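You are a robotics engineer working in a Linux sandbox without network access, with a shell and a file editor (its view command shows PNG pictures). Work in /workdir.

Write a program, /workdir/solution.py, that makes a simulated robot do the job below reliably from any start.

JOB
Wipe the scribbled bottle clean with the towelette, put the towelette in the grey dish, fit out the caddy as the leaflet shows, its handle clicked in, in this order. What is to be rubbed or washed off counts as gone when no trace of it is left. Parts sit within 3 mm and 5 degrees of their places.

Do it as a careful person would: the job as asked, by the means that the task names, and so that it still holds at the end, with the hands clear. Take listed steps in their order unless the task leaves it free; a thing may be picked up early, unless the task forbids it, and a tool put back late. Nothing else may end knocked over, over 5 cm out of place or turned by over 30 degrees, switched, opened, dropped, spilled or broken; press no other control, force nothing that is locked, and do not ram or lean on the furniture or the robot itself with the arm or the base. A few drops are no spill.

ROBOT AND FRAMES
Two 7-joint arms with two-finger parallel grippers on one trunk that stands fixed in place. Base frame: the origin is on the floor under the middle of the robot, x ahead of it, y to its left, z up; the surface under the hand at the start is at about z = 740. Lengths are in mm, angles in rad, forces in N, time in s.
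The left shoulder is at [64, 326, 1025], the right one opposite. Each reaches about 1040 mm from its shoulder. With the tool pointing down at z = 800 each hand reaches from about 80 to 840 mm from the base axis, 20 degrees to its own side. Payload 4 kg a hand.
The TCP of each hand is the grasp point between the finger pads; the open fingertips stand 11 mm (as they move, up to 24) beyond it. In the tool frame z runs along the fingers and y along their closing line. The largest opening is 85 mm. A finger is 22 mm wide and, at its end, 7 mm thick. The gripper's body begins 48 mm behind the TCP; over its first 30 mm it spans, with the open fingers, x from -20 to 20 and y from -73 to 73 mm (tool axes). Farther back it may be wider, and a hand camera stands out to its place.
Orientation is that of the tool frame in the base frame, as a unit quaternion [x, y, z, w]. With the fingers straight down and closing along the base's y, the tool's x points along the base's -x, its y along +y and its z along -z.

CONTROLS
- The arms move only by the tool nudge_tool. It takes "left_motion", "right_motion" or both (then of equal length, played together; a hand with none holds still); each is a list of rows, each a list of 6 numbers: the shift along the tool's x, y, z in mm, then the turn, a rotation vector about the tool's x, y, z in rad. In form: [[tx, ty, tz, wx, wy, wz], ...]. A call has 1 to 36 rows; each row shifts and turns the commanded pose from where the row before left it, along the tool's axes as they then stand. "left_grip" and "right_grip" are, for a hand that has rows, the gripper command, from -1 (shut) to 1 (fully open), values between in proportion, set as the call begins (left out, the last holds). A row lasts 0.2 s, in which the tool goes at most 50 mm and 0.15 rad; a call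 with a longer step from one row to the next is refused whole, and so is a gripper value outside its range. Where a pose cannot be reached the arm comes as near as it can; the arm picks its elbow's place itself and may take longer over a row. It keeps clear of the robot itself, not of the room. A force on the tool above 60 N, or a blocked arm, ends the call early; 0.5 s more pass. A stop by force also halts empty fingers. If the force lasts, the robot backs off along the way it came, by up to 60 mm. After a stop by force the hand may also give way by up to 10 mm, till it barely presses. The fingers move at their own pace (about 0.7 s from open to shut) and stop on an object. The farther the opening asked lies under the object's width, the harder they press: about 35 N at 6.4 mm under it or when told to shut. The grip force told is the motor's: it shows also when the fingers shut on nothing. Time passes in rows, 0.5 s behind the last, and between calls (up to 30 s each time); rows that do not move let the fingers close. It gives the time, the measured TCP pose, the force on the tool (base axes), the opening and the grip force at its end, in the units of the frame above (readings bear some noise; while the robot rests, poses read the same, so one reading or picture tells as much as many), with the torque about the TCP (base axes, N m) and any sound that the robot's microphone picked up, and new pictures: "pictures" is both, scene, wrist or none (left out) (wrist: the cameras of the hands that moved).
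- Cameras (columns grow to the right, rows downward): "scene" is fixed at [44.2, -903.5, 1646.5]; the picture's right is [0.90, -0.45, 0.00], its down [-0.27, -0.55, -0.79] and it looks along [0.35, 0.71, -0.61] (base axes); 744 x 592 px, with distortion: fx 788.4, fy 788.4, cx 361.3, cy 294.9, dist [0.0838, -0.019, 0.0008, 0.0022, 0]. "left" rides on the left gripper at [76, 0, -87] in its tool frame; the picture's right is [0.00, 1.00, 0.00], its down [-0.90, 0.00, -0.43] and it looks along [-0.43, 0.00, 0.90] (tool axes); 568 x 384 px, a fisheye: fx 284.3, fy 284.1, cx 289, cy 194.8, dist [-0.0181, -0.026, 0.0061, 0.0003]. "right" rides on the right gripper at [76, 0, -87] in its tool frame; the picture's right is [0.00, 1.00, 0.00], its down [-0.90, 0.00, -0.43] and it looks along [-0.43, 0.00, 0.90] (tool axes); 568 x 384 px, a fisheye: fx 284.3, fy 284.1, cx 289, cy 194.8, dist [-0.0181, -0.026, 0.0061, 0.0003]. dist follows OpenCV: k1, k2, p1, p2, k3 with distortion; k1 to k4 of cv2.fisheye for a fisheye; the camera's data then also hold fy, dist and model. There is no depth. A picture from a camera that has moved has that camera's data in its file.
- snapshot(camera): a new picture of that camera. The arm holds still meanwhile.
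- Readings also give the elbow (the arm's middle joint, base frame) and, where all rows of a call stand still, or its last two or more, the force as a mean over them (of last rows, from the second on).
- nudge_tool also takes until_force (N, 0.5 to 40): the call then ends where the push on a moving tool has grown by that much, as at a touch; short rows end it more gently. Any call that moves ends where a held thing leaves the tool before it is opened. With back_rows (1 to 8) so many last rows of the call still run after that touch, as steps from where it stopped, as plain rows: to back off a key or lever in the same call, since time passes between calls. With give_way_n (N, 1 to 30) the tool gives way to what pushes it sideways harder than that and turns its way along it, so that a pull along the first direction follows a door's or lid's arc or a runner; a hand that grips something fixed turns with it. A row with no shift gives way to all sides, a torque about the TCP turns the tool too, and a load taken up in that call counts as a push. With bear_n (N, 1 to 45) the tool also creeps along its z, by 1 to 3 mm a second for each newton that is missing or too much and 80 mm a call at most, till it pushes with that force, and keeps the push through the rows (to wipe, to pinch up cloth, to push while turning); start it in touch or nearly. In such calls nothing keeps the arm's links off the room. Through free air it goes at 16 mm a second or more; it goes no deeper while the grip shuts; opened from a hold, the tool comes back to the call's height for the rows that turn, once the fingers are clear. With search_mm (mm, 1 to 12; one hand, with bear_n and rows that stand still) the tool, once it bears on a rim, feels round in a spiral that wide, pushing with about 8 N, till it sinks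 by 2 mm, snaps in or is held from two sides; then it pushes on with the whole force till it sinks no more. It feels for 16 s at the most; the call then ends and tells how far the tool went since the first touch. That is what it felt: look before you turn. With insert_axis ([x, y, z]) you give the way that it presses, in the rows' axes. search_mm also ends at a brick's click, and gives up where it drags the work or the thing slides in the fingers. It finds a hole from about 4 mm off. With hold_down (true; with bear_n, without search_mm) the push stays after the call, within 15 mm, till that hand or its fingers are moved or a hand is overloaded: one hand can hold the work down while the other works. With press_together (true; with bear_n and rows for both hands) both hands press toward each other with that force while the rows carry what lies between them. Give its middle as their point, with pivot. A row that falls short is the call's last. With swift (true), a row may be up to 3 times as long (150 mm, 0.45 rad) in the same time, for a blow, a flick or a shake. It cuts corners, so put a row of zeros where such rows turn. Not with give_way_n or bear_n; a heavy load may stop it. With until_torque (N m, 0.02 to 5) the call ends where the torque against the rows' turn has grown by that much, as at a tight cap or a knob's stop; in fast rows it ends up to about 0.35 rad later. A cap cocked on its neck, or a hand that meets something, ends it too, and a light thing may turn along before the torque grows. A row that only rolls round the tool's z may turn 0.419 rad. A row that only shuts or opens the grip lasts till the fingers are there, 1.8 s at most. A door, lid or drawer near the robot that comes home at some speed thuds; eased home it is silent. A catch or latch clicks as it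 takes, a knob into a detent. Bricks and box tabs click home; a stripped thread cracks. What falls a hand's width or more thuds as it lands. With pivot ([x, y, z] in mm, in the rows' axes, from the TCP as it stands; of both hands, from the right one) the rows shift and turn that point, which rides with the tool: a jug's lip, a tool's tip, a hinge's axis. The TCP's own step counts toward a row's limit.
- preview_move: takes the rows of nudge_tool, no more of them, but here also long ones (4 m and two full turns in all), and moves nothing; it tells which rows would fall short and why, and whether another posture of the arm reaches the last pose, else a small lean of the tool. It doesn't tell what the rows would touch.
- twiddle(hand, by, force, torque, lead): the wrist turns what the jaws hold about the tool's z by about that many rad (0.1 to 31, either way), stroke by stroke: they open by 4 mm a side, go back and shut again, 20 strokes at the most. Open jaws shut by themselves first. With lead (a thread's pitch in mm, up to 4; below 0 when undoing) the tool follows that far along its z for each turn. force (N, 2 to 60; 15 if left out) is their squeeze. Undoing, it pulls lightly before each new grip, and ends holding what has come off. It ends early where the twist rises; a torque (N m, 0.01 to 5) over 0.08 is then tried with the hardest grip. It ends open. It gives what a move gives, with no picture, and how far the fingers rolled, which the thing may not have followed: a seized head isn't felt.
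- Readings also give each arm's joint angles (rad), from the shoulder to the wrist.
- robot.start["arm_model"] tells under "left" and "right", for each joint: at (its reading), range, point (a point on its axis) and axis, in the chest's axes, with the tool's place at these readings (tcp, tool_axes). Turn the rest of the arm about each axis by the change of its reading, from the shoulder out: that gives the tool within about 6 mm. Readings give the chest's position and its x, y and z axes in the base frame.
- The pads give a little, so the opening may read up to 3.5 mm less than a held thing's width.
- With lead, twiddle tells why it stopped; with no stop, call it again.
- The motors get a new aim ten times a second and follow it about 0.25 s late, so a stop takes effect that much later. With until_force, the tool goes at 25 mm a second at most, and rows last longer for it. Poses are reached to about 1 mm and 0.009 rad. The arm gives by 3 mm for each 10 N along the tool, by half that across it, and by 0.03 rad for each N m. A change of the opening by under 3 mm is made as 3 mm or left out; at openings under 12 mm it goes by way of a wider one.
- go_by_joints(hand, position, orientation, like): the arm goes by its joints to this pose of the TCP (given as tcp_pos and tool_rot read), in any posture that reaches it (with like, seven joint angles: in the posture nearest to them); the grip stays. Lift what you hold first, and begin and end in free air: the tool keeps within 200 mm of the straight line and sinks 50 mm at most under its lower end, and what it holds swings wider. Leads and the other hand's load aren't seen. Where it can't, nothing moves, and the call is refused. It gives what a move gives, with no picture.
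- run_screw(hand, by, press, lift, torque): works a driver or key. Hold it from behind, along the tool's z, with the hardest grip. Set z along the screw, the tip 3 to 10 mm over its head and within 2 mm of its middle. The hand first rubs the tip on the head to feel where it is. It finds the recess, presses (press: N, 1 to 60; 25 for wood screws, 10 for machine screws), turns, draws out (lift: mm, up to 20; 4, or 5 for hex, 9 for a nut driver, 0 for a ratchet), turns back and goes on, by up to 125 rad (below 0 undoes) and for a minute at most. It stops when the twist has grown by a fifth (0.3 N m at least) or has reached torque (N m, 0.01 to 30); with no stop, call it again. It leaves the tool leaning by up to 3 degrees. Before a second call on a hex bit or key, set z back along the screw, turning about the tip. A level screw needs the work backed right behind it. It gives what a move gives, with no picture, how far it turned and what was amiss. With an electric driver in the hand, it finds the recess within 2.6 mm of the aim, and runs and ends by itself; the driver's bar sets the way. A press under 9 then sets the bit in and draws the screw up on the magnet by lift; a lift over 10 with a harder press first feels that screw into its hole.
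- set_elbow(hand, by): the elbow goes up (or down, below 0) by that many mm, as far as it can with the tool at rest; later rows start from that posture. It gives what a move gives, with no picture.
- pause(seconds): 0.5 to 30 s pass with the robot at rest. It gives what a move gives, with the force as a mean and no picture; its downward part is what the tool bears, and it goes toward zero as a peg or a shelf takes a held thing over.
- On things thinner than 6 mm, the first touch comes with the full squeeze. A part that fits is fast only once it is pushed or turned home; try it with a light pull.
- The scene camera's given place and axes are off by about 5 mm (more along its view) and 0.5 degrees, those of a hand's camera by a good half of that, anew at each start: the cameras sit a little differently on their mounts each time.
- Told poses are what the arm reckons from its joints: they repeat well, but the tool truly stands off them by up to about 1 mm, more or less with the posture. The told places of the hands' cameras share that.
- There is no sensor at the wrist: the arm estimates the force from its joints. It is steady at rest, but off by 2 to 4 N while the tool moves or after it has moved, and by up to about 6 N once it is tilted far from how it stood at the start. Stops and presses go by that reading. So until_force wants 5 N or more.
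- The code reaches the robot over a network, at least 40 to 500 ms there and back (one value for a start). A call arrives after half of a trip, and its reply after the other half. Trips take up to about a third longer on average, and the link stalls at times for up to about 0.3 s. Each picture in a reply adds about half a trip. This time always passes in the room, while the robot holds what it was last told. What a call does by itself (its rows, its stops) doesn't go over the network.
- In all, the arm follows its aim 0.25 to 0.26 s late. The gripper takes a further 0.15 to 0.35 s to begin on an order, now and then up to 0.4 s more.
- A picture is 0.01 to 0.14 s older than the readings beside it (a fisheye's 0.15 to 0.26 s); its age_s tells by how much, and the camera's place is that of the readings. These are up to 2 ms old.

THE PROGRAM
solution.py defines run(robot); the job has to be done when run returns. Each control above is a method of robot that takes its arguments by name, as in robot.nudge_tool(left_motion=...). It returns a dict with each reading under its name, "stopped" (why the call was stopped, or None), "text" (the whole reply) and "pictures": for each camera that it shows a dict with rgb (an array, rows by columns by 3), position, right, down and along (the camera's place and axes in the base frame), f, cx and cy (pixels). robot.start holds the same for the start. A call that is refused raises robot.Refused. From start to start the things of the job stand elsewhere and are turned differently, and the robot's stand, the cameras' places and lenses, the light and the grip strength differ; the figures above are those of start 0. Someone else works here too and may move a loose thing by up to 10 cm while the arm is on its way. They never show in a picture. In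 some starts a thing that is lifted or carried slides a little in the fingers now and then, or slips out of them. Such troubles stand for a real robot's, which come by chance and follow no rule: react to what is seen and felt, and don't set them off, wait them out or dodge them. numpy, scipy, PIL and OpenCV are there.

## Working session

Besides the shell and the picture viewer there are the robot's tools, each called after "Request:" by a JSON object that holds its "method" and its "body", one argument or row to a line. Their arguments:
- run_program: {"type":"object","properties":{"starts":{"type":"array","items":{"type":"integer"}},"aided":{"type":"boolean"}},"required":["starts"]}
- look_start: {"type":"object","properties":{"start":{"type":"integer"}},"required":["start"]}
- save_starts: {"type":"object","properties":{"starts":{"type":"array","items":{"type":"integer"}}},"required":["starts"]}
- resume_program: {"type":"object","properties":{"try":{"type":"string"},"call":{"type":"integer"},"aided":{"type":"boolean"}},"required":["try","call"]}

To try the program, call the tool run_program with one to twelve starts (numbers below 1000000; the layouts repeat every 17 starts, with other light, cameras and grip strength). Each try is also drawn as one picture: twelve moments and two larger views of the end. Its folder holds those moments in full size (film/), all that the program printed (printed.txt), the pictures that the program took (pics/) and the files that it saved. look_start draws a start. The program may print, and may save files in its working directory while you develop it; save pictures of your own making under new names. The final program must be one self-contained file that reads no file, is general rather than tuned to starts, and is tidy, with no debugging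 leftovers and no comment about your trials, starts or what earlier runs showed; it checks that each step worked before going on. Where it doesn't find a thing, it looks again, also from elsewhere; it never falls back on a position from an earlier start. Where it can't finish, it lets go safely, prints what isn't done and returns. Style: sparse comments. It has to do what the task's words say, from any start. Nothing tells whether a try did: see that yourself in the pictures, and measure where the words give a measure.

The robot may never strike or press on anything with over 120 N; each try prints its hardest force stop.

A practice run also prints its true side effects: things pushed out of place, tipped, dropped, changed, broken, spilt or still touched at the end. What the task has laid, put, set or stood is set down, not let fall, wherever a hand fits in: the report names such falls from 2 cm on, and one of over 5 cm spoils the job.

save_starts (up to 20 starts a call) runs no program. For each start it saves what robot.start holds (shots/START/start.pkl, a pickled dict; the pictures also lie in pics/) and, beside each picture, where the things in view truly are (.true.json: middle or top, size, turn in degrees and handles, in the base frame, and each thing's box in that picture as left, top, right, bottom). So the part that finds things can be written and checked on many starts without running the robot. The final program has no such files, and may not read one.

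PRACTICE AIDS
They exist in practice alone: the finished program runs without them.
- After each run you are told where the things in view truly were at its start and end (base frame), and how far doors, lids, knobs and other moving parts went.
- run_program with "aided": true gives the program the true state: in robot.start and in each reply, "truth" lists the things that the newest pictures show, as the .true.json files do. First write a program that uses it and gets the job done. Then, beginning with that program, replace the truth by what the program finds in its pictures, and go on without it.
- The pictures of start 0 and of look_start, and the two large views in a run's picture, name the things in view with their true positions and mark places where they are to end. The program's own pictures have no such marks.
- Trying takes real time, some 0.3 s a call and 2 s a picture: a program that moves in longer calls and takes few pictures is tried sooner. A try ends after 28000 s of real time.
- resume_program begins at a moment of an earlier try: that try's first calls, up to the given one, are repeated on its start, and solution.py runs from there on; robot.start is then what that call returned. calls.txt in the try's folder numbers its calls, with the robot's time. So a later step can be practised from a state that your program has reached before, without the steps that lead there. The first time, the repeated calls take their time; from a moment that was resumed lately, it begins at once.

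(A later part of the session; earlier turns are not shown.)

```bash
cd /workdir/dev; cat src/80_main.py; cat src/70_fitting.py
```

```text
# ---------------------------------------------------------------- the job

class Job(Fitter):
    def persist(self, step, moves):
        """Repeats a step until it tells that it is done, and puts right what goes wrong on the way."""
        troubles = 0
        for _ in range(moves):
            try:
                if troubles:
                    self.recover()
                self.clear_doubts()
                self.clear_way()
                if step():
                    return
                troubles = 0
            except Trouble as trouble:
                print(f'Trying again: {trouble}')
                troubles += 1
                if troubles > 9:
                    break
        raise GiveUp('it did not work after many tries')

    def look_round(self):
        self.survey()
        self.lay_out()
        return True

    def put_bottle_down(self):
        """Stands the wiped bottle up where it can be taken for the caddy later."""
        thing = self.scribbled
        if self.holder(thing):
            self.stand_up(thing)
        return not self.holder(thing)

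    def let_go(self):
        """Puts down whatever is held, and takes the hands away."""
        self.recover()
        for hand in self.hands:
            if hand.load is self.bundle:
                self.lay_towelette_aside()
            elif hand.load is not None:
                self.unload(hand)
        for hand in self.hands:
            if not hand.parked:
                hand.park()
        return True

    def work(self):
        steps = [('finding the things', self.look_round, 3),
                 ('wiping the bottle', self.wipe, 40),
                 ('putting the bottle down', self.put_bottle_down, 8),
                 ('putting the towelette in the dish', self.put_towelette_away, 14),
                 ('fitting out the caddy', self.fit_out, 90)]
        for thing in self.order:
            thing.grasps = grasps_of(thing)
        try:
            while steps:
                self.persist(*steps[0][1:])
                steps.pop(0)
        except GiveUp as reason:
            print(f'Not done: {"; ".join(step[0] for step in steps)} ({reason}).')
        else:
            print('The job is done.')
        for _ in range(3):
            try:
                return self.let_go()
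            except Trouble as trouble:
                print(f'The hands are not clear yet: {trouble}')


def run(robot):
    Job(robot).work()


# ---------------------------------------------------------------- fitting out the caddy

HANDLE_LIFT = LUG_TOP - HANDLE_SEAT + 9
MOST_NUDGES = 8


class Fitter(Wiper):
    """Fits out the caddy in the leaflet's order: dividers, back row, front row, handle."""

    def __init__(self, robot):
        super().__init__(robot)
        self.order = [*self.dividers, *self.bottles, self.handle]
        self.tries = dict.fromkeys(self.order, 0)
        self.reviewed = self.clicked = False

    def lay_out(self):
        """The places in the caddy's frame, with the front row toward the robot."""
        front = np.eye(4) if self.caddy.pose[:2, 1] @ self.caddy.pose[:2, 3] > 0 else FLIP
        places = [shift(0, 0, CADDY_FLOOR), *(upright(x, 0, CADDY_FLOOR, math.pi / 2) for x in (38, -38)),
                  *(shift(x, y, CADDY_FLOOR) for y in (35.2, -35.2) for x in (-76.3, 0, 76.3)),
                  shift(0, 0, HANDLE_SEAT)]
        for thing, place in zip(self.order, places):
            turns = 1 if thing is self.oil else 16 if thing.round else 2
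            self.places[thing] = [front @ place @ turn(0, 0, 2 * math.pi * k / turns) for k in range(turns)]

    def sits_well(self, thing, share=1.0):
        """The limits widen toward those of the job with every try, and in the end the compartment has to do."""
        distance, angle = self.misfit(thing)
        share = min(share * (1 + 0.07 * max(self.tries[thing] - 1, 0)), max(share, 1.45))
        near_enough = self.tries[thing] >= MOST_NUDGES and self.nearly_placed(thing)
        return near_enough or distance < 1.85 * share and angle < 0.052 * share

    def read_label(self, thing):
        """Turns the model of the hair oil so that its label is where the pictures show it."""
        angles = np.radians(np.arange(0, 360, 2))
        normals = np.c_[np.sin(angles), -np.cos(angles), 0 * angles]
        band = 19 * normals + np.arange(42, 70, 2)[:, None, None] * UP
        label = np.where(np.abs(wrap(angles[:, None] - angles)) < math.radians(55), 1, -1)

        def turned(views):
            votes = np.zeros(len(angles))
            for sight in self.sights(thing, views):
                square = sight.skin(thing.pose, band, normals)[1]
                chances = View.match[sight.view.code(*sight.view.project(carry(thing.pose, band))[:2])]
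                votes += (np.maximum(square - 0.15, 0) * (chances[..., CREAM] - chances[..., GREEN])).sum(0)
            angle = wrap(angles[ndimage.gaussian_filter1d(label @ votes, 1.5, mode='wrap').argmax()])
            thing.pose = thing.pose @ turn(0, 0, angle)
            return abs(angle)

        turned(self.views_of(thing))
        views = []
        for _ in range(3):
            points = carry(thing.pose, [(0, -21, 45), (-17, -13, 55), (17, -13, 55), (0, -21, 70)])
            views.append(self.peek(points, 190, (0.5, 0.75, 1.0), yaw_of(thing.pose) - math.pi / 2))
            self.track(thing)
            if turned(views) < 0.6:
                break
        pose = self.adjust([(self.sights(thing, views[-1:]), thing.pose, thing.pivot, STANDING)], (4, 3, 2, 2))[0]
        thing.pose, thing.front_known = thing.pose @ turn(0, 0, yaw_of(inverse(thing.pose) @ pose)), True

    def next_thing(self):
        """What is in a hand or astray in the caddy comes first."""
        open_ = [thing for thing in self.order if thing not in self.fitted]
        urgent = [thing for thing in open_ if self.holder(thing)]
        urgent += [thing for thing in open_[::-1] if thing not in self.waiting and self.over_caddy(thing)]
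        return (urgent + open_ + [None])[0]

    def fit_out(self):
        """One move toward the finished caddy; tells whether it is finished."""
        thing = self.next_thing()
        if thing is None:
            return self.finish()
        held = self.holder(thing)
        if self.tries[thing] > 11:
            raise GiveUp(f'the {thing.name} does not get into its place')
        close = self.nearly_placed(thing) or self.over_caddy(thing) and self.sits_well(thing, 3)
        if close and not held and (thing.front_known or thing is not self.oil) and self.inspect(thing):
            return False
        if thing is self.oil and not thing.front_known:
            if held or tilt_of(thing.pose) > 0.1 or self.over_caddy(thing):
                self.stand_up(thing)
            else:
                self.read_label(thing)
        elif thing is self.handle and not held and not self.reviewed:
            self.review()
        elif self.clicked and self.nearly_placed(thing) and not held and not self.can_nudge(thing):
            self.fitted.append(thing)
        else:
            places = [self.nearest_place(thing)] if self.nearly_placed(thing) else self.places[thing]
            goals = [(self.caddy.pose @ place, 0.0) for place in places]
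            move = self.plan(thing, goals, self.hovering(thing), SEAT)
            place = inverse(self.caddy.pose) @ move[3]
            hand = self.advance(thing, move)
            if hand:
                (self.seat_handle if thing is self.handle else self.seat)(hand, place)
        return False

    def can_nudge(self, thing):
        source, goal = self.source(thing), (self.caddy.pose @ self.nearest_place(thing), 0.0)
        return np.isfinite(link(source, self.targets(source, [goal], NUDGE_LIFT, SEAT))[0])

    def finish(self):
        """With everything in: has the handle click, and sees that this has not shaken anything out of place."""
        if not self.clicked:
            self.press_handle()
        elif not self.reviewed:
            self.review()
        else:
            for thing in self.bottles:
                distance, angle = self.misfit(thing)
                if distance > 3 or angle > math.radians(5):
                    raise GiveUp(f'the {thing.name} is {distance:.1f} mm and {math.degrees(angle):.0f} degrees off')
            return True
        return False

    def hovering(self, thing):
        """How high over its place a thing is brought."""
        if thing is self.handle:
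            return HANDLE_LIFT + 6
        if self.nearly_placed(thing):
            return NUDGE_LIFT
        return CADDY_LIFT + (SLIDE if thing in self.bottles else SLIDE / 3)

    def inspect(self, thing):
        """Measures a thing in the caddy from two new sides, and counts it as fitted if it sits well."""
        views = []
        for _ in range(2):
            top = carry(thing.pose, thing.middle * (1, 1, 1.8))
            views.append(self.peek(top, 210, (1.2, 0.95), unlike=views, ignore=(thing,)))
        self.gauge([thing], 2)
        if self.sits_well(thing, 1.25 if self.clicked else 1):
            self.fitted.append(thing)
        return thing in self.fitted

    def review(self):
        """Measures all the toiletries once more, and reopens those that no longer sit well."""
        views = []
        for _ in range(2):
            views.append(self.peek(carry(self.caddy.pose, (0, 0, 100)), 230, (1.25, 1.1), unlike=views,
                                   ignore=(self.caddy, *self.fitted)))
        self.gauge(self.bottles, 2)
        for thing in self.bottles:
            if not self.sits_well(thing, 1.3 if self.clicked else 1.1):
                self.fitted.remove(thing)
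        self.reviewed = True

    def seat(self, hand, place):
        """Lowers a divider into its channels or a toiletry into its compartment."""
        thing, height = hand.load, self.hovering(hand.load)
        self.tries[thing] += 1
        self.reviewed = False
        if height == NUDGE_LIFT:
            pose = self.caddy.pose @ place
        else:
            pose, height = self.hover(hand, place, height, self.caddy), 73.0 if thing in self.dividers else 7.0
        if not hand.line(raised(pose, height) @ hand.grasp, speed=0.3, until_force=7):
            hand.settle(raised(pose, height) @ hand.grasp, 0.6, 0.005, 3)
        hand.insist()
        high = self.lower(hand, pose, 5 if thing in self.dividers else 18, 6)
        if thing in self.dividers and 1.2 < high < 55:
            hand.send([hand.aim] * (5 if high < 4 else 12), bear_n=12 if high < 4 else 18)
            high = (hand.at @ inverse(hand.grasp))[2, 3] - pose[2, 3]
        if high > (14 if thing in self.dividers else 24):
            hand.hold.failures += 0.5
            hand.wary = True
            hand.move(raised(pose, CADDY_LIFT) @ hand.grasp, speed=0.4)
            self.doubt(self.caddy, self.count)
            raise Trouble(f'the {thing.name} did not go in')
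        thing.moved(pose, self.count, IN_CADDY if thing in self.dividers else STANDING)
        self.release(hand)
        if thing in self.dividers and high < 1.8:
            self.fitted.append(thing)
        self.observe(hand)
        self.track(self.caddy, 1)

    def sight_pins(self, hand):
        """The other hand's camera measures how the handle's pins stand over the lugs."""
        caddy, views = self.caddy, []
        near = caddy.pose if (hand.other.rest[:3, 3] - caddy.centre) @ caddy.pose[:3, 0] > 0 else caddy.pose @ FLIP
        hand.busy = True
        self.observe(hand)
        for x, side in ((-124.5, None), (124.5, yaw_of(near) + 0.75), (124.5, yaw_of(near) - 0.75)):
            points = carry(near, [(x, 0, LUG_TOP + dz) for dz in (2, 15, 30)])
            with contextlib.suppress(NoWay):
                views.append(self.peek(points, 180, (0.55, 0.8, 1.05), side, views, (self.handle,)))
        self.track(caddy, 1 + len(views), 1 + len(views))
        self.check_grasp(hand)
        hand.busy = False

    def seat_handle(self, hand, place):
        """Guides the pins into the lugs and presses them home."""
        handle, caddy = self.handle, self.caddy
        self.tries[handle] += 1
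        pose = self.hover(hand, place, self.hovering(handle), caddy)
        hand.settle(raised(pose, HANDLE_LIFT) @ hand.grasp)
        self.sight_pins(hand)
        pose = caddy.pose @ place
        hand.line(raised(pose, HANDLE_LIFT - 4) @ hand.grasp, speed=0.3)
        hand.settle(raised(pose, HANDLE_LIFT - 4) @ hand.grasp, 0.45, 0.004, 6)
        high, self.sounds, self.reviewed = self.lower(hand, pose, 4, 8), [], False
        for rows, options in ((10, {}), (3, {'search_mm': 4})):
            if 12 < high < 22:
                hand.send([hand.aim] * rows, bear_n=10, insert_axis=(-hand.aim[2, :3]).tolist(), **options)
                hand.aim = hand.at
                high = (hand.at @ inverse(hand.grasp))[2, 3] - pose[2, 3]
        if high > 9:
            hand.hold.failures += 0.3
            hand.move(raised(pose, HANDLE_LIFT + 6) @ hand.grasp, speed=0.4)
            raise Trouble('the handle did not go in')
        for force in (20, 30):
            if not self.heard_click():
                hand.send([hand.aim] * 7, bear_n=force, insert_axis=(-hand.aim[2, :3]).tolist())
        self.clicked = self.heard_click()
        handle.moved(pose, self.count, IN_CADDY)
        self.fitted.append(handle)
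        self.release(hand)

    def heard_click(self):
        return any(word in sound for sound in self.sounds for word in ('snap', 'click'))

    def press_handle(self):
        """Presses on the bar with shut fingertips until the handle clicks."""
        handle = self.handle
        self.fitted.remove(handle)
        if not self.inspect(handle):
            return
        self.sounds, self.reviewed = [], False
        for x in (0, 75, -75):
            top = carry(handle.pose, (x, 0, 138.5))
            options = [(hand, hanging(top, yaw_of(handle.pose) + yaw, lean * handle.pose[:3, 0])
                        @ shift(0, 0, -tip_reach(0)))
                       for lean in (0, 0.15, -0.15) for hand in self.hands for yaw in (math.pi / 2, -math.pi / 2)]
            hand, tool = max(options, key=lambda option: min(option[0].slack(raised(option[1], 30)[None])[0], 0.15))
            hand.travel(raised(tool, 30), 0.0)
            hand.line(raised(tool, -6), speed=0.3, until_force=6)
            for force in (35, 45):
                if not self.heard_click():
                    hand.send([hand.aim] * 8, bear_n=force, insert_axis=(-hand.aim[2, :3]).tolist())
            hand.move(raised(tool, 45), speed=0.5)
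            if self.heard_click():
                self.clicked = True
                return
        raise GiveUp('the handle was not heard to click in')
```

```bash
cd /workdir/dev; cat src/40_cell.py
```

```text
# ---------------------------------------------------------------- looking

SURVEY = {'right': ((480, -300, -90), (600, -90, -90), (620, -350, 90), (480, -110, 90)),
          'left': ((560, 330, 90), (590, 90, 90), (460, 230, -90), (580, 480, -90))}


def aimed(eye, target, up):
    """The tool pose whose camera, at eye, shows the target above the fingers."""
    way = unit(target - eye)
    return frame(eye, unit(up - way * (up @ way)), way) @ turn(0, 0.26, 0) @ shift(-MOUNT[:3, 3])


class Cell(Scene):
    """The robot in the scene: it takes pictures and keeps track of where things are."""

    def __init__(self, robot):
        super().__init__()
        self.robot, self.reply = robot, dict(robot.start)
        self.hands = self.left, self.right = Hand(self, 'left'), Hand(self, 'right')
        self.cameras = {hand.side: Camera(robot.start['pictures'][hand.side]) for hand in self.hands}
        self.bundle = make_bundle()
        self.walls = [block((-300, 110), (-280, 280), (0, 1110))]
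        self.waiting = list(self.slots)
        self.fitted = []
        self.places = {}
        self.sounds = []
        self.stuck = self.in_the_way = None
        self.failed_spots = []

    def call(self, name, **arguments):
        try:
            reply = getattr(self.robot, name)(**arguments)
        except self.robot.Refused as refusal:
            raise Trouble(f'{name} was refused: {refusal}')
        self.reply.update(reply)
        self.sounds += [line for line in reply['text'].splitlines() if line.startswith('heard')]
        return reply

    def holder(self, thing):
        return next((hand for hand in self.hands if hand.load is thing), None)

    def distance(self, points, radii, ignore=(), floor=TABLE - 1.5):
        """The free distance round each ball."""
        free = points[:, 2] - floor
        for wall in self.walls:
            free = np.minimum(free, box_distance(points, wall))
        for thing in self.things:
            if thing.pose is not None and thing not in ignore:
                local = carry(inverse(thing.pose), points)
                near = (np.abs(local - thing.middle) - thing.half).max(1) < radii + 80
                if near.any():
                    free[near] = np.minimum(free[near], thing.distance(local[near]))
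        return free - radii

    def look(self, hand):
        """Takes a picture, and doubts every thing that it does not show in its place."""
        hand.send([hand.aim], pictures='wrist')
        balls = [hand.balls(hand.load is self.bundle), hand.other.balls(False)]
        view = self.add_view(self.cameras[hand.side], self.reply['pictures'][hand.side], hand.reading('tcp_pos'),
                             (np.vstack([b[0] for b in balls]), np.concatenate([b[1] for b in balls])))
        for h in self.hands:
            if h.load not in (None, self.bundle):
                pose = h.at @ inverse(h.grasp)
                distance, angle = gap(pose, h.load.pose)
                h.load.moved(pose, view.number if distance > 0.5 or angle > 0.004 else h.load.since, IN_HAND)
        for thing in self.things:
            if thing.pose is None or thing.doubted or thing in (self.stand, self.leaflet) or self.holder(thing):
                continue
            if thing in self.dividers and thing in self.fitted:
                continue
            bare = self.sights(thing, [view])[0].bareness(thing.pose)
            if bare > (0.25 if thing in (self.caddy, self.dish) else 0.5) + 0.25 * thing.vouched:
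                self.doubt(thing, view.number)
        return view

    def doubt(self, thing, since):
        thing.doubted, thing.since, thing.front_known = True, since, False

    def views_of(self, thing, most=8):
        return [view for view in self.views if view.number >= thing.since][-most:]

    def hidden(self, eye, points, ignore=()):
        """The share of the points that something hides from the eye."""
        lengths = np.linalg.norm(points - eye, axis=1)
        rays, hit = (points - eye) / lengths[:, None], np.zeros(len(points), bool)
        for thing in self.things:
            if thing.pose is not None and thing not in ignore:
                hit |= box_hits(carry(inverse(thing.pose), eye), rays @ thing.pose[:3, :3], thing.boxes) < lengths - 6
        for hand in self.hands:
            if hand.busy:
                middles, radii = hand.balls(False)
                along = np.clip(rays @ (middles - eye).T, 0, lengths[:, None])
                hit |= (np.linalg.norm(eye + along[..., None] * rays[:, None] - middles, axis=-1) < radii).any(1)
        return hit.mean()

    def peek(self, points, reach=260, heights=(1.45, 1.15, 0.85), toward=None, unlike=(), ignore=()):
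        """Brings a free camera to where it sees the points, if possible from a new side, and takes a picture."""
        points = np.atleast_2d(points)
        target, options = points.mean(0), []
        for height in heights:
            for side in np.arange(-math.pi, math.pi, math.pi / 8):
                level = heading(side + (toward or 0))
                way = math.cos(height) * level + math.sin(height) * UP
                eye = target + reach * way
                cost = 5 * self.hidden(eye, points, ignore) + (0 if toward is None else 2.5 * abs(side))
                for former in [unit(view.eye - target) for view in unlike]:
                    cost += 6 * max(way @ former - 0.6, 0) + 1.5 * (level @ unit(former * (1, 1, 0))) ** 2
                poses = np.array([aimed(eye, target, heading(a)) for a in np.arange(8) * math.pi / 4])
                for hand in self.hands:
                    if not hand.busy and hand.load in (None, self.bundle):
                        effort = np.linalg.norm(eye - hand.aim[:3, 3]) / 600 + (hand.load is not None)
                        rolls = posture(hand.shoulder, np.array([hand.aim, *poses]))[4]
                        spins = np.abs(rolls[1:] - rolls[0])
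                        options += [(cost + effort + 0.25 * spin + 3 * max(0.3 - slack, 0), hand, T)
                                    for T, spin, slack in zip(poses, spins, hand.slack(poses)) if slack > 0.04]
        tries = 0
        for _, hand, T in sorted(options, key=lambda option: option[0]):
            apart = 5.0 if hand.other.busy else None
            if hand.room(T[None], FULL_OPENING, hand.load, hand.grasp, apart=apart)[0] < 22:
                continue
            if not hand.other.busy and np.linalg.norm(hand.other.at[:2, 3] - target[:2]) < 250:
                hand.other.park()
            try:
                hand.travel(T, None if hand.load else FULL_OPENING)
            except NoWay:
                tries += 1
                if tries == 4:
                    break
            else:
                return self.look(hand)
        raise NoWay('no camera gets a view of the place')

    def tour(self):
        """Pictures of the whole table from above."""
        views = []
        for hand in (self.right, self.left):
            if hand.busy or hand.load not in (None, self.bundle):
                continue
            if not hand.other.busy:
                hand.other.park()
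            for x, y, yaw in SURVEY[hand.side]:
                try:
                    hand.travel(hanging((x, y, 1085), math.radians(yaw)), None if hand.load else FULL_OPENING)
                except NoWay:
                    continue
                views.append(self.look(hand))
        return views

    def survey(self):
        """Finds everything and corrects the mounts of both cameras on the way."""
        self.left.reset(self.left.rest)
        x, y, yaw = SURVEY['right'][0]
        self.right.reset(hanging((x, y, 1085), math.radians(yaw)))
        views = self.tour()
        self.find_table(views)
        shares = {}
        self.sort_out(views, (self.caddy, self.leaflet, self.dish, self.towelette, self.stand, *self.bottles), shares)
        self.sort_out(views, [self.leaflet, *(thing for thing, share in shares.items() if share < 0.4)], shares)
        for thing, share in shares.items():
            if share <= 0.25:
                self.doubt(self.handle if thing is self.stand else thing, 0)
        self.clear_doubts()
        self.fence()

    def sort_out(self, views, things, shares):
        """Searches for the things, notes how well each fits, and adjusts the sure ones together with the mounts."""
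        for thing in things:
            if thing is self.leaflet:
                thing.pose = self.find_leaflet(views)
            elif thing is self.stand:
                pose, shares[thing] = self.find_kit(views, self.waiting)
                self.set_stand(pose, 0)
            else:
                thing.pose, shares[thing] = self.search(thing, views)
        sure = [thing for thing in (self.caddy, self.dish, *self.bottles, *self.slots)
                if shares[self.stand if thing in self.slots else thing] > 0.25]
        fits = [(self.sights(thing, views), thing.pose, thing.pivot, thing.play) for thing in sure]
        for thing, pose in zip(sure, self.adjust(fits, (6, 4, 3, 2, 2), list(self.cameras.values()))):
            thing.pose = pose

    def fence(self):
        """What lies beyond the things of the job has not been looked at, so the hands keep out of it."""
        corners = np.vstack([carry(thing.pose, thing.balls[:, :3]) for thing in self.things])
        far, left, right = corners[:, 0].max(), corners[:, 1].max() + 90, min(corners[:, 1].min(), -420) - 110
        self.walls += [block((0, 1500), (left, 1500), (0, 870)), block((0, 1500), (-1500, right), (0, 870)),
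                       block((far + 20, 2000), (-1500, 1500), (0, 2000))]

    def set_stand(self, pose, since):
        if pose is not None:
            self.stand.moved(pose, since, STANDING)
            for thing in self.waiting:
                thing.moved(pose @ self.slots[thing], since, IN_SLOT)

    def set_caddy(self, pose, since):
        """What is in the caddy goes with it."""
        for thing in self.places:
            if thing in self.fitted or self.nearly_placed(thing) and not self.holder(thing):
                thing.pose = pose @ inverse(self.caddy.pose) @ thing.pose
                thing.since = max(thing.since, since)
        self.caddy.moved(pose, since, STANDING)

    def track(self, thing, most=8, fresh=1):
        """Refines a thing's pose on the pictures since it last moved; the fresh ones must show it there."""
        view = self.views[-fresh]
        newest = self.sights(thing, self.views[-fresh:])
        if not thing.doubted:
            pose = self.adjust([(newest, thing.pose, thing.pivot, thing.freedom)], (9, 5, 3, 2))[0]
            if not self.borne_out(newest, pose):
                if thing.vouched:
                    thing.vouched = False
                    return
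                self.doubt(thing, view.number)
        if thing.doubted:
            raise Trouble(f'the {thing.name} is not where it was')
        views = self.views_of(thing, most)
        if len(views) > fresh:
            joint = self.adjust([(self.sights(thing, views), thing.pose, thing.pivot, thing.freedom)], (4, 3, 2))[0]
            shares = [self.outline_share(newest, T) or 0 for T in (pose, joint)]
            if shares[0] - shares[1] > 0.25 and np.linalg.norm(carry(pose, thing.middle) - thing.centre) > 2.5:
                thing.since = view.number
            else:
                pose = joint
        if thing is self.caddy:
            self.set_caddy(pose, thing.since)
        thing.pose = pose

    def gauge(self, things, count):
        """Measures things against the caddy on the newest pictures, free of the errors of arms and cameras."""
        views, things = self.views[-count:], (self.caddy, *things)
        for thing in things:
            self.track(thing, count, count)
        fits = [(self.sights(thing, views), thing.pose, thing.pivot, thing.freedom) for thing in things]
        poses = self.adjust(fits, (5, 4, 3, 2, 2), views)
        self.set_caddy(poses[0], self.caddy.since)
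        for thing, pose in zip(things, poses):
            thing.pose = pose
        for view in views:
            view.correction = np.eye(4)

    def hangs_still(self, hand):
        """Whether the hand's own picture shows both ends of its load where they were."""
        thing = hand.load
        points, ways, off, weight = self.sights(thing, self.views[-1:])[0].measure(thing.pose, 5)
        ends = np.abs(unit(ways) @ hand.at[:3, 1]) < 0.6
        far = np.linalg.norm(points - hand.at[:3, 3], axis=1) > 50
        hits = (weight > 0) & (np.abs(off) < 3.5)
        return all(hits[ends & part].mean() > 0.45 for part in (far, ~far) if (ends & part).sum() > 3) and hits.any()

    def side_view(self, hand):
        """The other hand's camera looks at the load from beside the fingers, if it can."""
        thing, busy = hand.load, hand.busy
        way = hand.at[:3, 1] * np.sign(hand.at[:2, 1] @ (hand.other.rest - hand.at)[:2, 3])
        points = carry(thing.pose, thing.middle * np.array([(1, 1, 0.1), (1, 1, 0.6), (1, 1, 1.1)]))
        hand.busy = True
        with contextlib.suppress(NoWay):
            self.peek(points, 210, (0.25, 0.5, 0.8), math.atan2(way[1], way[0]), ignore=(thing,))
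            hand.other.park()
        hand.busy = busy

    def check_grasp(self, hand, wary=False):
        """Measures how the load sits in the fingers; it may have slid down or tipped about the pads."""
        thing, tool = hand.load, hand.at
        if thing in self.bottles and not wary and self.hangs_still(hand):
            return
        if thing in self.bottles:
            self.side_view(hand)
        sights = self.sights(thing, self.views_of(thing, 4))
        pads = tool @ shift(0, 0, tip_reach(hand.opening) - 14) @ turn(0, math.atan2(-tool[2, 0], -tool[2, 2]), 0)
        steps = np.array([(0, 0, slide, 0, tip, 0) for tip in np.arange(-12, 13) * 0.04
                          for slide in np.arange(-10, 52, 2.0)])
        poses = pads @ twist(steps) @ inverse(pads) @ thing.pose
        pixels = self.agreement(sights, thing.pose)[1]
        scores = self.score(sights, poses) / max(pixels, 1) - np.abs(steps) @ (0, 0, 0.002, 0, 0.3, 0)
        starts = thing.pose, poses[np.where(steps[:, 4] == 0, scores, -np.inf).argmax()], poses[scores.argmax()]
        play = SWINGING if thing in self.bottles and len(sights) == 1 else IN_HAND
        fits = [self.adjust([(sights, pose, pads, play)], (6, 4, 3, 2))[0] for pose in starts]
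        merits = [(self.outline_share(sights, pose) or 0) + self.agreement(sights, pose)[0] / 2 for pose in fits]
        pose = fits[np.argmax(np.add(merits, (0.08, 0.03, 0)))]
        hand.astray = pixels > 300 and not self.borne_out(sights, pose, 0.25)
        if hand.astray:
            raise Trouble(f'the {thing.name} hangs awry in the fingers')
        change = inverse(pads) @ pose @ inverse(thing.pose) @ pads
        fine = thing in self.dividers or thing is self.handle and len({sight.view.camera for sight in sights}) > 1
        if not fine and np.linalg.norm(rotvec(change)) < 0.04 and abs(change[0, 3]) < 2.5:
            pose = shift(pads[:3, 2] * change[2, 3]) @ thing.pose
        if thing in self.dividers and hand.hold.role == CARRY:
            pose = self.tab_checked(sights, pose)
        thing.pose, hand.grasp = pose, inverse(pose) @ tool

    def clear_doubts(self):
        for _ in range(3):
            for thing in self.things:
                if thing.doubted:
                    self.locate(thing)

    def locate(self, thing):
        """Finds a thing that has fallen or was moved, looking from more and more places."""
        last, thing.pose = thing.pose, None
        target = np.array([560.0, 0, TABLE + 30]) if last is None else carry(last, thing.middle)
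        around = None if last is None else target.copy()
        try:
            for attempt in range(9):
                if attempt == 4:
                    views, around = self.tour(), None
                else:
                    target[2] = min(target[2], TABLE + 50)
                    cloud = target + np.array([(0, 0, 0), (50, 0, 0), (-50, 0, 0), (0, 50, 0), (0, -50, 0)])
                    self.peek(cloud, 310, unlike=self.views_of(thing, 2), ignore=(thing,))
                    views = self.views_of(thing, 3 + attempt // 2)
                if len(views) < 2:
                    continue
                pose, play, sure = self.hunt(thing, views, around, last)
                if sure:
                    break
                if pose is not None and (attempt % 2 or last is None):
                    target = carry(pose, thing.middle)
                elif last is not None:
                    target = carry(last, thing.middle) + 70 * heading(2.0 * attempt)
            else:
                raise GiveUp(f'the {thing.name} cannot be found')
        finally:
            thing.pose = last
        self.found(thing, pose, play, views[0].number)
        thing.vouched = last is not None and np.linalg.norm(thing.centre - carry(last, thing.middle)) < 4

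    def hunt(self, thing, views, around, last):
        """The likeliest pose of a thing, the play that this pose has, and whether the pictures bear it out."""
        sights, guesses = self.sights(thing, views), []
        radius = np.inf if around is None else 330
        if thing in self.waiting:
            stand = self.find_kit(views, self.waiting)[0]
            guesses += [] if stand is None else [(stand @ self.slots[thing], IN_SLOT, 1.1)]
        elif last is not None and thing.play is not IN_HAND:
            guesses.append((last, thing.play, 1.15))
        if thing in self.slots and thing not in self.waiting:
            guesses.append((self.stand.pose @ self.slots[thing], IN_SLOT, 1.15))
        if thing in self.places and self.caddy.pose is not None:
            guesses += [(self.caddy.pose @ place, IN_CADDY, 1.15) for place in self.places[thing][:2]]
        guesses.append((self.search(thing, views, around, radius, thing.rests)[0], STANDING, 1.1))
        if thing.grasps:
            guesses += [(pose, LOOSE, 1.0) for pose in self.tumbled(sights, around, radius, last)]
        best = -np.inf, None, None
        for pose, play, favour in guesses:
            if pose is not None:
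                if thing in self.bottles and tilt_of(pose) < 0.22 and pose[2, 3] < TABLE + 22:
                    middle = carry(pose, thing.middle)
                    floor = TABLE + CADDY_FLOOR * self.within_caddy(middle)
                    pose, play = upright(*middle[:2], floor, yaw_of(pose)), STANDING
                thing.pose = pose
                pose = self.adjust([(sights, pose, thing.pivot, play)], (5, 3, 2))[0]
                if thing in self.dividers and tilt_of(pose) > 0.3:
                    pose = self.adjust([(sights, self.tab_checked(sights, pose), thing.pivot, play)], (3, 2))[0]
                thing.pose = None
                favour *= 1 if play is not LOOSE or self.supported(thing, pose) else 0.3
                favour *= 0.6 + (self.outline_share(sights, pose) or 0)
                best = max(best, (favour * self.score(sights, pose[None])[0], pose, play), key=lambda b: b[0])
        _, pose, play = best
        if pose is None:
            return None, None, False
        seen = [self.agreement([sight], pose) for sight in sights]
        seen = [share for share, pixels in seen if pixels > 200]
        if thing is self.towelette:
            return pose, play, len(seen) > 1 and self.cloth_heap(pose, views) is not None
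        fits = len(seen) > 1 and min(seen) > -0.2 and np.mean(seen) > 0.1
        fits = fits and (play is not LOOSE or len(views) > 4 or self.supported(thing, pose))
        return pose, play, fits and (self.outline_share(sights, pose) or 0) > 0.35

    def supported(self, thing, pose):
        """Whether what a thing touches in this pose could hold it up."""
        points = carry(pose, thing.balls[:, :3])
        contacts = points[self.distance(points, thing.balls[:, 3], (thing,)) < 9] - points.mean(0)
        ways = np.array([heading(k * math.pi / 4) for k in range(8)])
        return len(contacts) > 0 and (contacts @ ways.T).max(0).min() > -20

    def within_caddy(self, points):
        return (np.abs(carry(inverse(self.caddy.pose), points)[..., :2]) < (115, 71)).all(-1)

    def nearest_place(self, thing):
        local = inverse(self.caddy.pose) @ thing.pose
        return min(self.places[thing], key=lambda place: gap(place, local)[1])

    def misfit(self, thing):
        """How far a thing is from its place, in mm and rad."""
        local, place = inverse(self.caddy.pose) @ thing.pose, self.nearest_place(thing)
        angle = tilt_of(local) if thing.round else gap(place, local)[1]
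        return np.linalg.norm(carry(local, thing.middle) - carry(place, thing.middle)), angle

    def nearly_placed(self, thing):
        """Whether a toiletry stands in its own compartment."""
        return thing in self.bottles and tilt_of(thing.pose) < 0.1 and self.misfit(thing)[0] < 18

    def over_caddy(self, thing):
        return self.within_caddy(carry(thing.pose, thing.balls[:, :3])).any()

    def found(self, thing, pose, play, since):
        if thing is self.caddy:
            if thing.pose is not None and gap(pose, thing.pose)[1] > math.pi / 2:
                pose = pose @ FLIP
            self.set_caddy(pose, since)
        elif play is IN_SLOT:
            self.waiting += [] if thing in self.waiting else [thing]
            self.set_stand(upright(*carry(pose, -self.slots[thing][:3, 3])[:2], TABLE, yaw_of(pose)), since)
        for group in (self.fitted, self.waiting):
            if thing in group and (play is not IN_SLOT or group is self.fitted):
                group.remove(thing)
        thing.moved(pose, since, play)
```

```bash
cd /workdir/dev; grep -n "is not where" -B25 -A25 ../runs/024_start152/out.txt | cut -c1-220 | tail -80
```

```text
146- [283] track talc -> [536 -46 801] y-116 t0 ERR [-0.7 0.3 0.3] 54.1 t0 misfit 1.9 0.0
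147-[279] inspect talc -> True
148- [287] track caddy -> [602 6 775] y64 t0 ERR [0.2 -0.3 0.5] 0.1 t0
149- [287] track conditioner bottle -> [667 60 810] y-117 t0 ERR [0.2 -0.1 0.4] 0.0 t0 misfit 1.0 1.1
150- [287] track hair oil -> [634 -10 808] y-116 t0 ERR [-0.3 0 -0 ] -0.9 t0 misfit 0.4 0.0
151- [287] track bath foam -> [601 -78 807] y-117 t0 ERR [0.6 -0.2 -0.2] -0.6 t0 misfit 0.5 0.7
152- [287] track hand cream -> [603 90 804] y64 t0 ERR [0.2 0.1 0.1] 0.2 t0 misfit 0.8 0.1
153- [287] track deodorant -> [570 20 800] y64 t0 ERR [-0.2 -0.8 -0.1] 0.6 t0 misfit 1.1 0.5
154- [287] track talc -> [537 -46 802] y-116 t0 ERR [-0.2 -0 0.5] 54.1 t0 misfit 1.6 0.1
155-[283] review -> None
156-[287] plan handle -> (goal left <seat c0.0 w18> [603 5 793] None)
157-[287] take left handle <seat c0.0 w18>
158- [289] track handle -> [642 337 815] y-92 t0 ERR [-0.3 -0.7 0.5] 0.3 t0
159- [293] close_on left <seat c0.0 w18> -> 17.7 39.5 [0.3 0.5 1.4]
160-[295] seat_handle left
161- [298] track caddy -> [602 6 776] y64 t0 ERR [-0.3 -0.5 0.6] -0.1 t0
162- [298] check_grasp left -> [601 5 896] y-116 t0 ERR [-0.6 -1.4 1.1] -0.1 t0 slid [0 -0 -0.2] [0 0 0]
163-   NOWAY 304 no free way for the right hand [582. 140. 873.] [ 554. -187.  868.]
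164-   NOWAY 304 no free way for the right hand [582. 140. 873.] [ 553. -195.  848.]
165- [310] track caddy -> [602 5 775] y64 t0 ERR [-0.3 -0.5 0.4] -0.0 t0
166- [310] check_grasp left -> [601 5 889] y-116 t0 ERR [-1.2 -1.7 -0.3] -0.1 t0 slid [0 -0 0.3] [-0 0 0]
167- [317] lower left -> 1.05
168- [327] track caddy -> [601 5 775] y64 t0 ERR [-0.8 -0.8 0.3] -0.1 t0
169- [327] track conditioner bottle -> [668 59 810] y-104 t0 ERR [0.9 -1 0.1] 13.0 t0 misfit 1.7 12.1
170-  [327] doubt hair oil ->
171: [327] track hair oil RAISED the hair oil is not where it was
172:[322] review  RAISED the hair oil is not where it was
173:Trying again: the hair oil is not where it was
174-[327] recover 
175-[327] locate hair oil
176- [330] hunt hair oil -> [849 -111 740] False
177- [332] hunt hair oil -> [634 -10 744] False
178- [334] hunt hair oil -> [634 -10 744] False
179- [336] hunt hair oil -> [634 -10 744] True
180-= -> [634 -10 808] y-121 t0 ERR [-0.4 0.4 -0.4] -6.4 t0
181-[336] take left hair oil <seat c0.8 w23>
182- [338] track caddy -> [602 6 775] y64 t0 ERR [-0.4 -0.2 0.3] 0.1 t0
183- [338] track hair oil -> [633 -10 808] y-121 t0 ERR [-0.9 0.1 -0.4] -6.3 t0 misfit 0.6 0.1
184- [338] track caddy -> [601 6 775] y64 t0 ERR [-0.9 -0.2 0.3] -0.0 t0
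185- [340] close_on left <seat c0.8 w23> -> 22.9 39.7 [-0.1 1.4 1.6]
186-[342] set_down left
187-   NOWAY 343 no free way for the left hand [633. -10. 878.] [440.  40. 916.]
188-Trying again: no free way for the left hand
189-[343] recover 
190-[344] set_down left
191- [346] check_grasp left -> [441 -160 848] y-135 t0 ERR [-0.2 -0.1 -1.3] -5.9 t0 slid [0 0 0] [0 0 0]
192- [347] lower left -> -0.80
193- [351] track hair oil -> [441 -161 804] y-135 t0 ERR [-1.3 -0.6 -0.1] -6.0 t0
194-[351] read_label hair oil
195- [354] track hair oil -> [441 -161 804] y-135 t0 ERR [-1.1 -0.6 -0.1] -6.0 t0
196-= -> [441 -161 804] y-127 t0 ERR [-1.1 -0.6 -0.1] 1.6 t0
197-[354] plan hair oil -> (goal right <seat c0.8 w23> [633 -10 744] None)
198-[354] take right hair oil <seat c0.8 w23>
```

```bash
cd /workdir/dev; cat t/at.py; for s in 152 154 161; do echo == $s; grep -n "review" -B9 ../runs/024_start$s/out.txt | cut -c1-200 | grep -v "^--" | tail -42; done; ls ../runs/024_start152/pics | tail -30
```

```text
# at.py RUN:LABEL:CALL:NVIEWS ... draws the newest views at that snapshot
import sys; sys.path.insert(0,"/workdir/dev")
from lab import *
ims=[]
for a in sys.argv[1:]:
    run,label,call,k=a.split(':')
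    J=restore(run,label,int(call),keep=int(k))
    for v in J.views: ims.append(draw(v,[*J.dividers,J.handle,J.caddy],1))
cv2.imwrite('/tmp/a.png',mont(ims,3,1))
== 152
146- [283] track talc -> [536 -46 801] y-116 t0 ERR [-0.7 0.3 0.3] 54.1 t0 misfit 1.9 0.0
147-[279] inspect talc -> True
148- [287] track caddy -> [602 6 775] y64 t0 ERR [0.2 -0.3 0.5] 0.1 t0
149- [287] track conditioner bottle -> [667 60 810] y-117 t0 ERR [0.2 -0.1 0.4] 0.0 t0 misfit 1.0 1.1
150- [287] track hair oil -> [634 -10 808] y-116 t0 ERR [-0.3 0 -0 ] -0.9 t0 misfit 0.4 0.0
151- [287] track bath foam -> [601 -78 807] y-117 t0 ERR [0.6 -0.2 -0.2] -0.6 t0 misfit 0.5 0.7
152- [287] track hand cream -> [603 90 804] y64 t0 ERR [0.2 0.1 0.1] 0.2 t0 misfit 0.8 0.1
153- [287] track deodorant -> [570 20 800] y64 t0 ERR [-0.2 -0.8 -0.1] 0.6 t0 misfit 1.1 0.5
154- [287] track talc -> [537 -46 802] y-116 t0 ERR [-0.2 -0 0.5] 54.1 t0 misfit 1.6 0.1
155:[283] review -> None
163-   NOWAY 304 no free way for the right hand [582. 140. 873.] [ 554. -187.  868.]
164-   NOWAY 304 no free way for the right hand [582. 140. 873.] [ 553. -195.  848.]
165- [310] track caddy -> [602 5 775] y64 t0 ERR [-0.3 -0.5 0.4] -0.0 t0
166- [310] check_grasp left -> [601 5 889] y-116 t0 ERR [-1.2 -1.7 -0.3] -0.1 t0 slid [0 -0 0.3] [-0 0 0]
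167- [317] lower left -> 1.05
168- [327] track caddy -> [601 5 775] y64 t0 ERR [-0.8 -0.8 0.3] -0.1 t0
169- [327] track conditioner bottle -> [668 59 810] y-104 t0 ERR [0.9 -1 0.1] 13.0 t0 misfit 1.7 12.1
170-  [327] doubt hair oil ->
171- [327] track hair oil RAISED the hair oil is not where it was
172:[322] review  RAISED the hair oil is not where it was
208- [376] track hair oil -> [633 -9 808] y-116 t0 ERR [-0.4 -0.6 -0 ] 2.1 t0 misfit 1.4 0.0
209-[372] inspect hair oil -> True
210- [380] track caddy -> [602 6 775] y64 t0 ERR [0 -0.2 0.4] 0.1 t0
211- [380] track conditioner bottle -> [667 60 810] y-118 t0 ERR [0.2 0 0.2] -1.2 t0 misfit 1.0 2.2
212- [380] track hair oil -> [633 -9 808] y-116 t0 ERR [-0.1 -0.8 -0.1] 2.1 t0 misfit 1.1 0.0
213- [380] track bath foam -> [601 -78 807] y-117 t0 ERR [0.7 -0.4 -0.1] -0.6 t0 misfit 0.6 0.7
214- [380] track hand cream -> [603 90 804] y65 t0 ERR [-0.1 -0.3 -0.1] 1.3 t0 misfit 0.8 1.2
215- [380] track deodorant -> [570 20 800] y64 t0 ERR [-0.2 -1.2 -0.4] 1.4 t0 misfit 1.6 0.3
216- [380] track talc -> [538 -46 802] y-116 t0 ERR [0.7 -0.2 0.5] 54.1 t0 misfit 1.5 0.1
217:[376] review -> None
== 154
156- [288] track talc -> [600 -163 801] y-90 t0 ERR [0.7 -0.4 -0.3] 26.4 t0 misfit 1.0 0.0
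157-[284] inspect talc -> True
158- [292] track caddy -> [634 -88 775] y90 t0 ERR [-0.2 -0.8 -0.3] 0.3 t0
159- [292] track conditioner bottle -> [669 -10 810] y89 t0 ERR [0.7 -0.4 -0.4] 0.4 t0 misfit 0.9 0.9
160- [292] track hair oil -> [670 -88 807] y-90 t0 ERR [0.7 -0.3 -0.7] 0.3 t0 misfit 1.0 0.0
161- [292] track bath foam -> [671 -165 806] y-89 t0 ERR [0.8 -1.1 -0.5] 0.5 t0 misfit 1.8 1.1
162- [292] track hand cream -> [598 -13 803] y90 t0 ERR [0.7 -0.8 -0.7] 0.5 t0 misfit 1.2 0.1
163- [292] track deodorant -> [600 -89 799] y-89 t0 ERR [1.1 -1 -0.6] 0.9 t0 misfit 1.8 0.6
164- [292] track talc -> [600 -164 801] y-90 t0 ERR [0.6 -0.7 0 ] 26.3 t0 misfit 1.0 0.0
165:[288] review -> None
178-   NOWAY 315 no free way for the right hand [559.  61. 874.] [ 635. -286.  879.]
179-   NOWAY 315 no free way for the right hand [559.  61. 874.] [ 644. -292.  868.]
180- [318] track caddy -> [634 -87 775] y90 t0 ERR [-0.3 -0.5 -0.4] 0.3 t0
181- [318] check_grasp left -> [636 -87 889] y-89 t1 ERR [0.8 -0.4 1 ] -0.5 t0 slid [0.1 1.5 -0.4] [0.5 -0 0.2]
182- [325] lower left -> 2.53
183- [334] track caddy -> [634 -89 775] y90 t0 ERR [-0.4 -0.6 -0.4] 0.5 t0
184- [334] track conditioner bottle -> [670 -10 810] y95 t0 ERR [2.4 0.1 -0.2] 6.0 t0 misfit 3.1 4.5
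185-  [334] doubt hair oil ->
186- [334] track hair oil RAISED the hair oil is not where it was
187:[329] review  RAISED the hair oil is not where it was
222- [382] track hair oil -> [669 -88 808] y-89 t0 ERR [-0.2 -1.1 -0.4] -1.5 t0 misfit 0.1 0.0
223-[378] inspect hair oil -> True
224- [386] track caddy -> [634 -88 775] y90 t0 ERR [-0.5 -0.5 -0.2] 0.4 t0
225- [386] track conditioner bottle -> [668 -11 810] y90 t0 ERR [0 -1.2 -0 ] 1.0 t0 misfit 0.8 0.5
226- [386] track hair oil -> [669 -88 808] y-90 t0 ERR [-0.4 -1.2 -0.5] -1.6 t0 misfit 0.2 0.0
227- [386] track bath foam -> [670 -165 807] y-89 t0 ERR [-0.6 -0.5 -0.3] 0.1 t0 misfit 1.5 0.7
228- [386] track hand cream -> [597 -14 804] y90 t0 ERR [0.2 -1.7 -0.4] 0.0 t0 misfit 1.3 0.4
229- [386] track deodorant -> [600 -90 800] y-90 t0 ERR [0.9 -0.7 -0.5] -1.3 t0 misfit 1.8 0.8
230- [386] track talc -> [600 -164 801] y-90 t0 ERR [0.5 -0 0.4] 26.4 t0 misfit 1.5 0.0
231:[382] review -> None
== 161
181- [320] track talc -> [642 78 801] y-40 t0 ERR [-1 0.2 0.5] -69.1 t0 misfit 0.6 0.0
182-[316] inspect talc -> True
183- [324] track caddy -> [670 155 775] y95 t0 ERR [-1 -0.5 0.5] 0.0 t0
184- [324] track conditioner bottle -> [698 235 810] y-87 t0 ERR [-0.9 -1.2 0.1] -1.4 t0 misfit 0.5 2.4
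185- [324] track hair oil -> [705 159 808] y-85 t0 ERR [-1.8 -1.3 0 ] -1.0 t0 misfit 0.3 0.0
186- [324] track bath foam -> [713 83 807] y-85 t0 ERR [-1.5 -0.9 -0.1] -0.6 t0 misfit 0.9 0.4
187- [324] track hand cream -> [628 229 804] y-85 t0 ERR [-1.4 -0.2 0.4] 0.5 t0 misfit 0.9 0.4
188- [324] track deodorant -> [635 151 800] y-86 t0 ERR [-1.7 -0.6 0.2] -1.4 t0 misfit 1.1 1.4
189- [324] track talc -> [641 77 802] y-40 t0 ERR [-1.5 -0.9 0.5] -69.0 t0 misfit 0.7 0.1
190:[320] review -> None
196- [333] track caddy -> [671 157 776] y95 t0 ERR [0.4 0.9 0.5] -0.2 t0
197- [333] check_grasp left -> [667 155 894] y-85 t0 ERR [0.2 0.3 -0.4] -0.1 t0 slid [-0 -0 0.1] [-0 -0 0]
198- [344] track caddy -> [671 155 775] y95 t0 ERR [0.3 -0.7 0.2] -0.4 t0
199- [344] check_grasp left -> [671 157 889] y-86 t1 ERR [0.1 -0.5 0.4] -0.6 t0 slid [-0 1.8 -0.2] [1.1 -0.8 0.3]
200- [351] lower left -> 2.05
201- [360] track caddy -> [671 155 775] y95 t0 ERR [0.3 -1.1 0.3] -0.1 t0
202- [360] track conditioner bottle -> [701 236 810] y-105 t0 ERR [1.9 0.3 -0 ] -18.6 t0 misfit 2.6 19.5
203-  [360] doubt hair oil ->
204- [360] track hair oil RAISED the hair oil is not where it was
205:[355] review  RAISED the hair oil is not where it was
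253- [422] track hair oil -> [704 159 808] y-85 t0 ERR [-1.8 -1.1 -0 ] -1.1 t0 misfit 1.3 0.0
254-[418] inspect hair oil -> True
255- [426] track caddy -> [671 155 775] y95 t0 ERR [-0.1 -0.6 0.5] 0.1 t0
256- [426] track conditioner bottle -> [699 234 810] y-84 t0 ERR [0.2 -1.8 0.3] 2.4 t0 misfit 0.3 1.3
257- [426] track hair oil -> [706 159 808] y-85 t0 ERR [0.4 -1.4 0.1] -0.9 t0 misfit 0.5 0.0
258- [426] track bath foam -> [713 83 807] y-83 t0 ERR [-0.5 -1.4 -0.2] 0.6 t0 misfit 0.8 1.5
259- [426] track hand cream -> [628 229 804] y-83 t0 ERR [-0.8 0.2 0.3] 2.2 t0 misfit 1.3 2.1
260- [426] track deodorant -> [636 151 800] y-91 t0 ERR [-1.1 -1 0.1] -6.1 t0 misfit 1.3 6.2
261- [426] track talc -> [642 77 801] y-40 t0 ERR [-0.4 -1.2 0.4] -68.8 t0 misfit 1.1 0.1
262:[422] review -> None
375_right.json
375_right.png
377_right.json
377_right.png
379_right.json
379_right.png
381_left.json
381_left.png
390_left.json
390_left.png
395_left.json
395_left.png
398_right.json
398_right.png
400_right.json
400_right.png
408_right.json
408_right.png
410_left.json
410_left.png
417_right.json
417_right.png
419_right.json
419_right.png
421_right.json
421_right.png
423_right.json
423_right.png
426_right.json
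426_right.png
```

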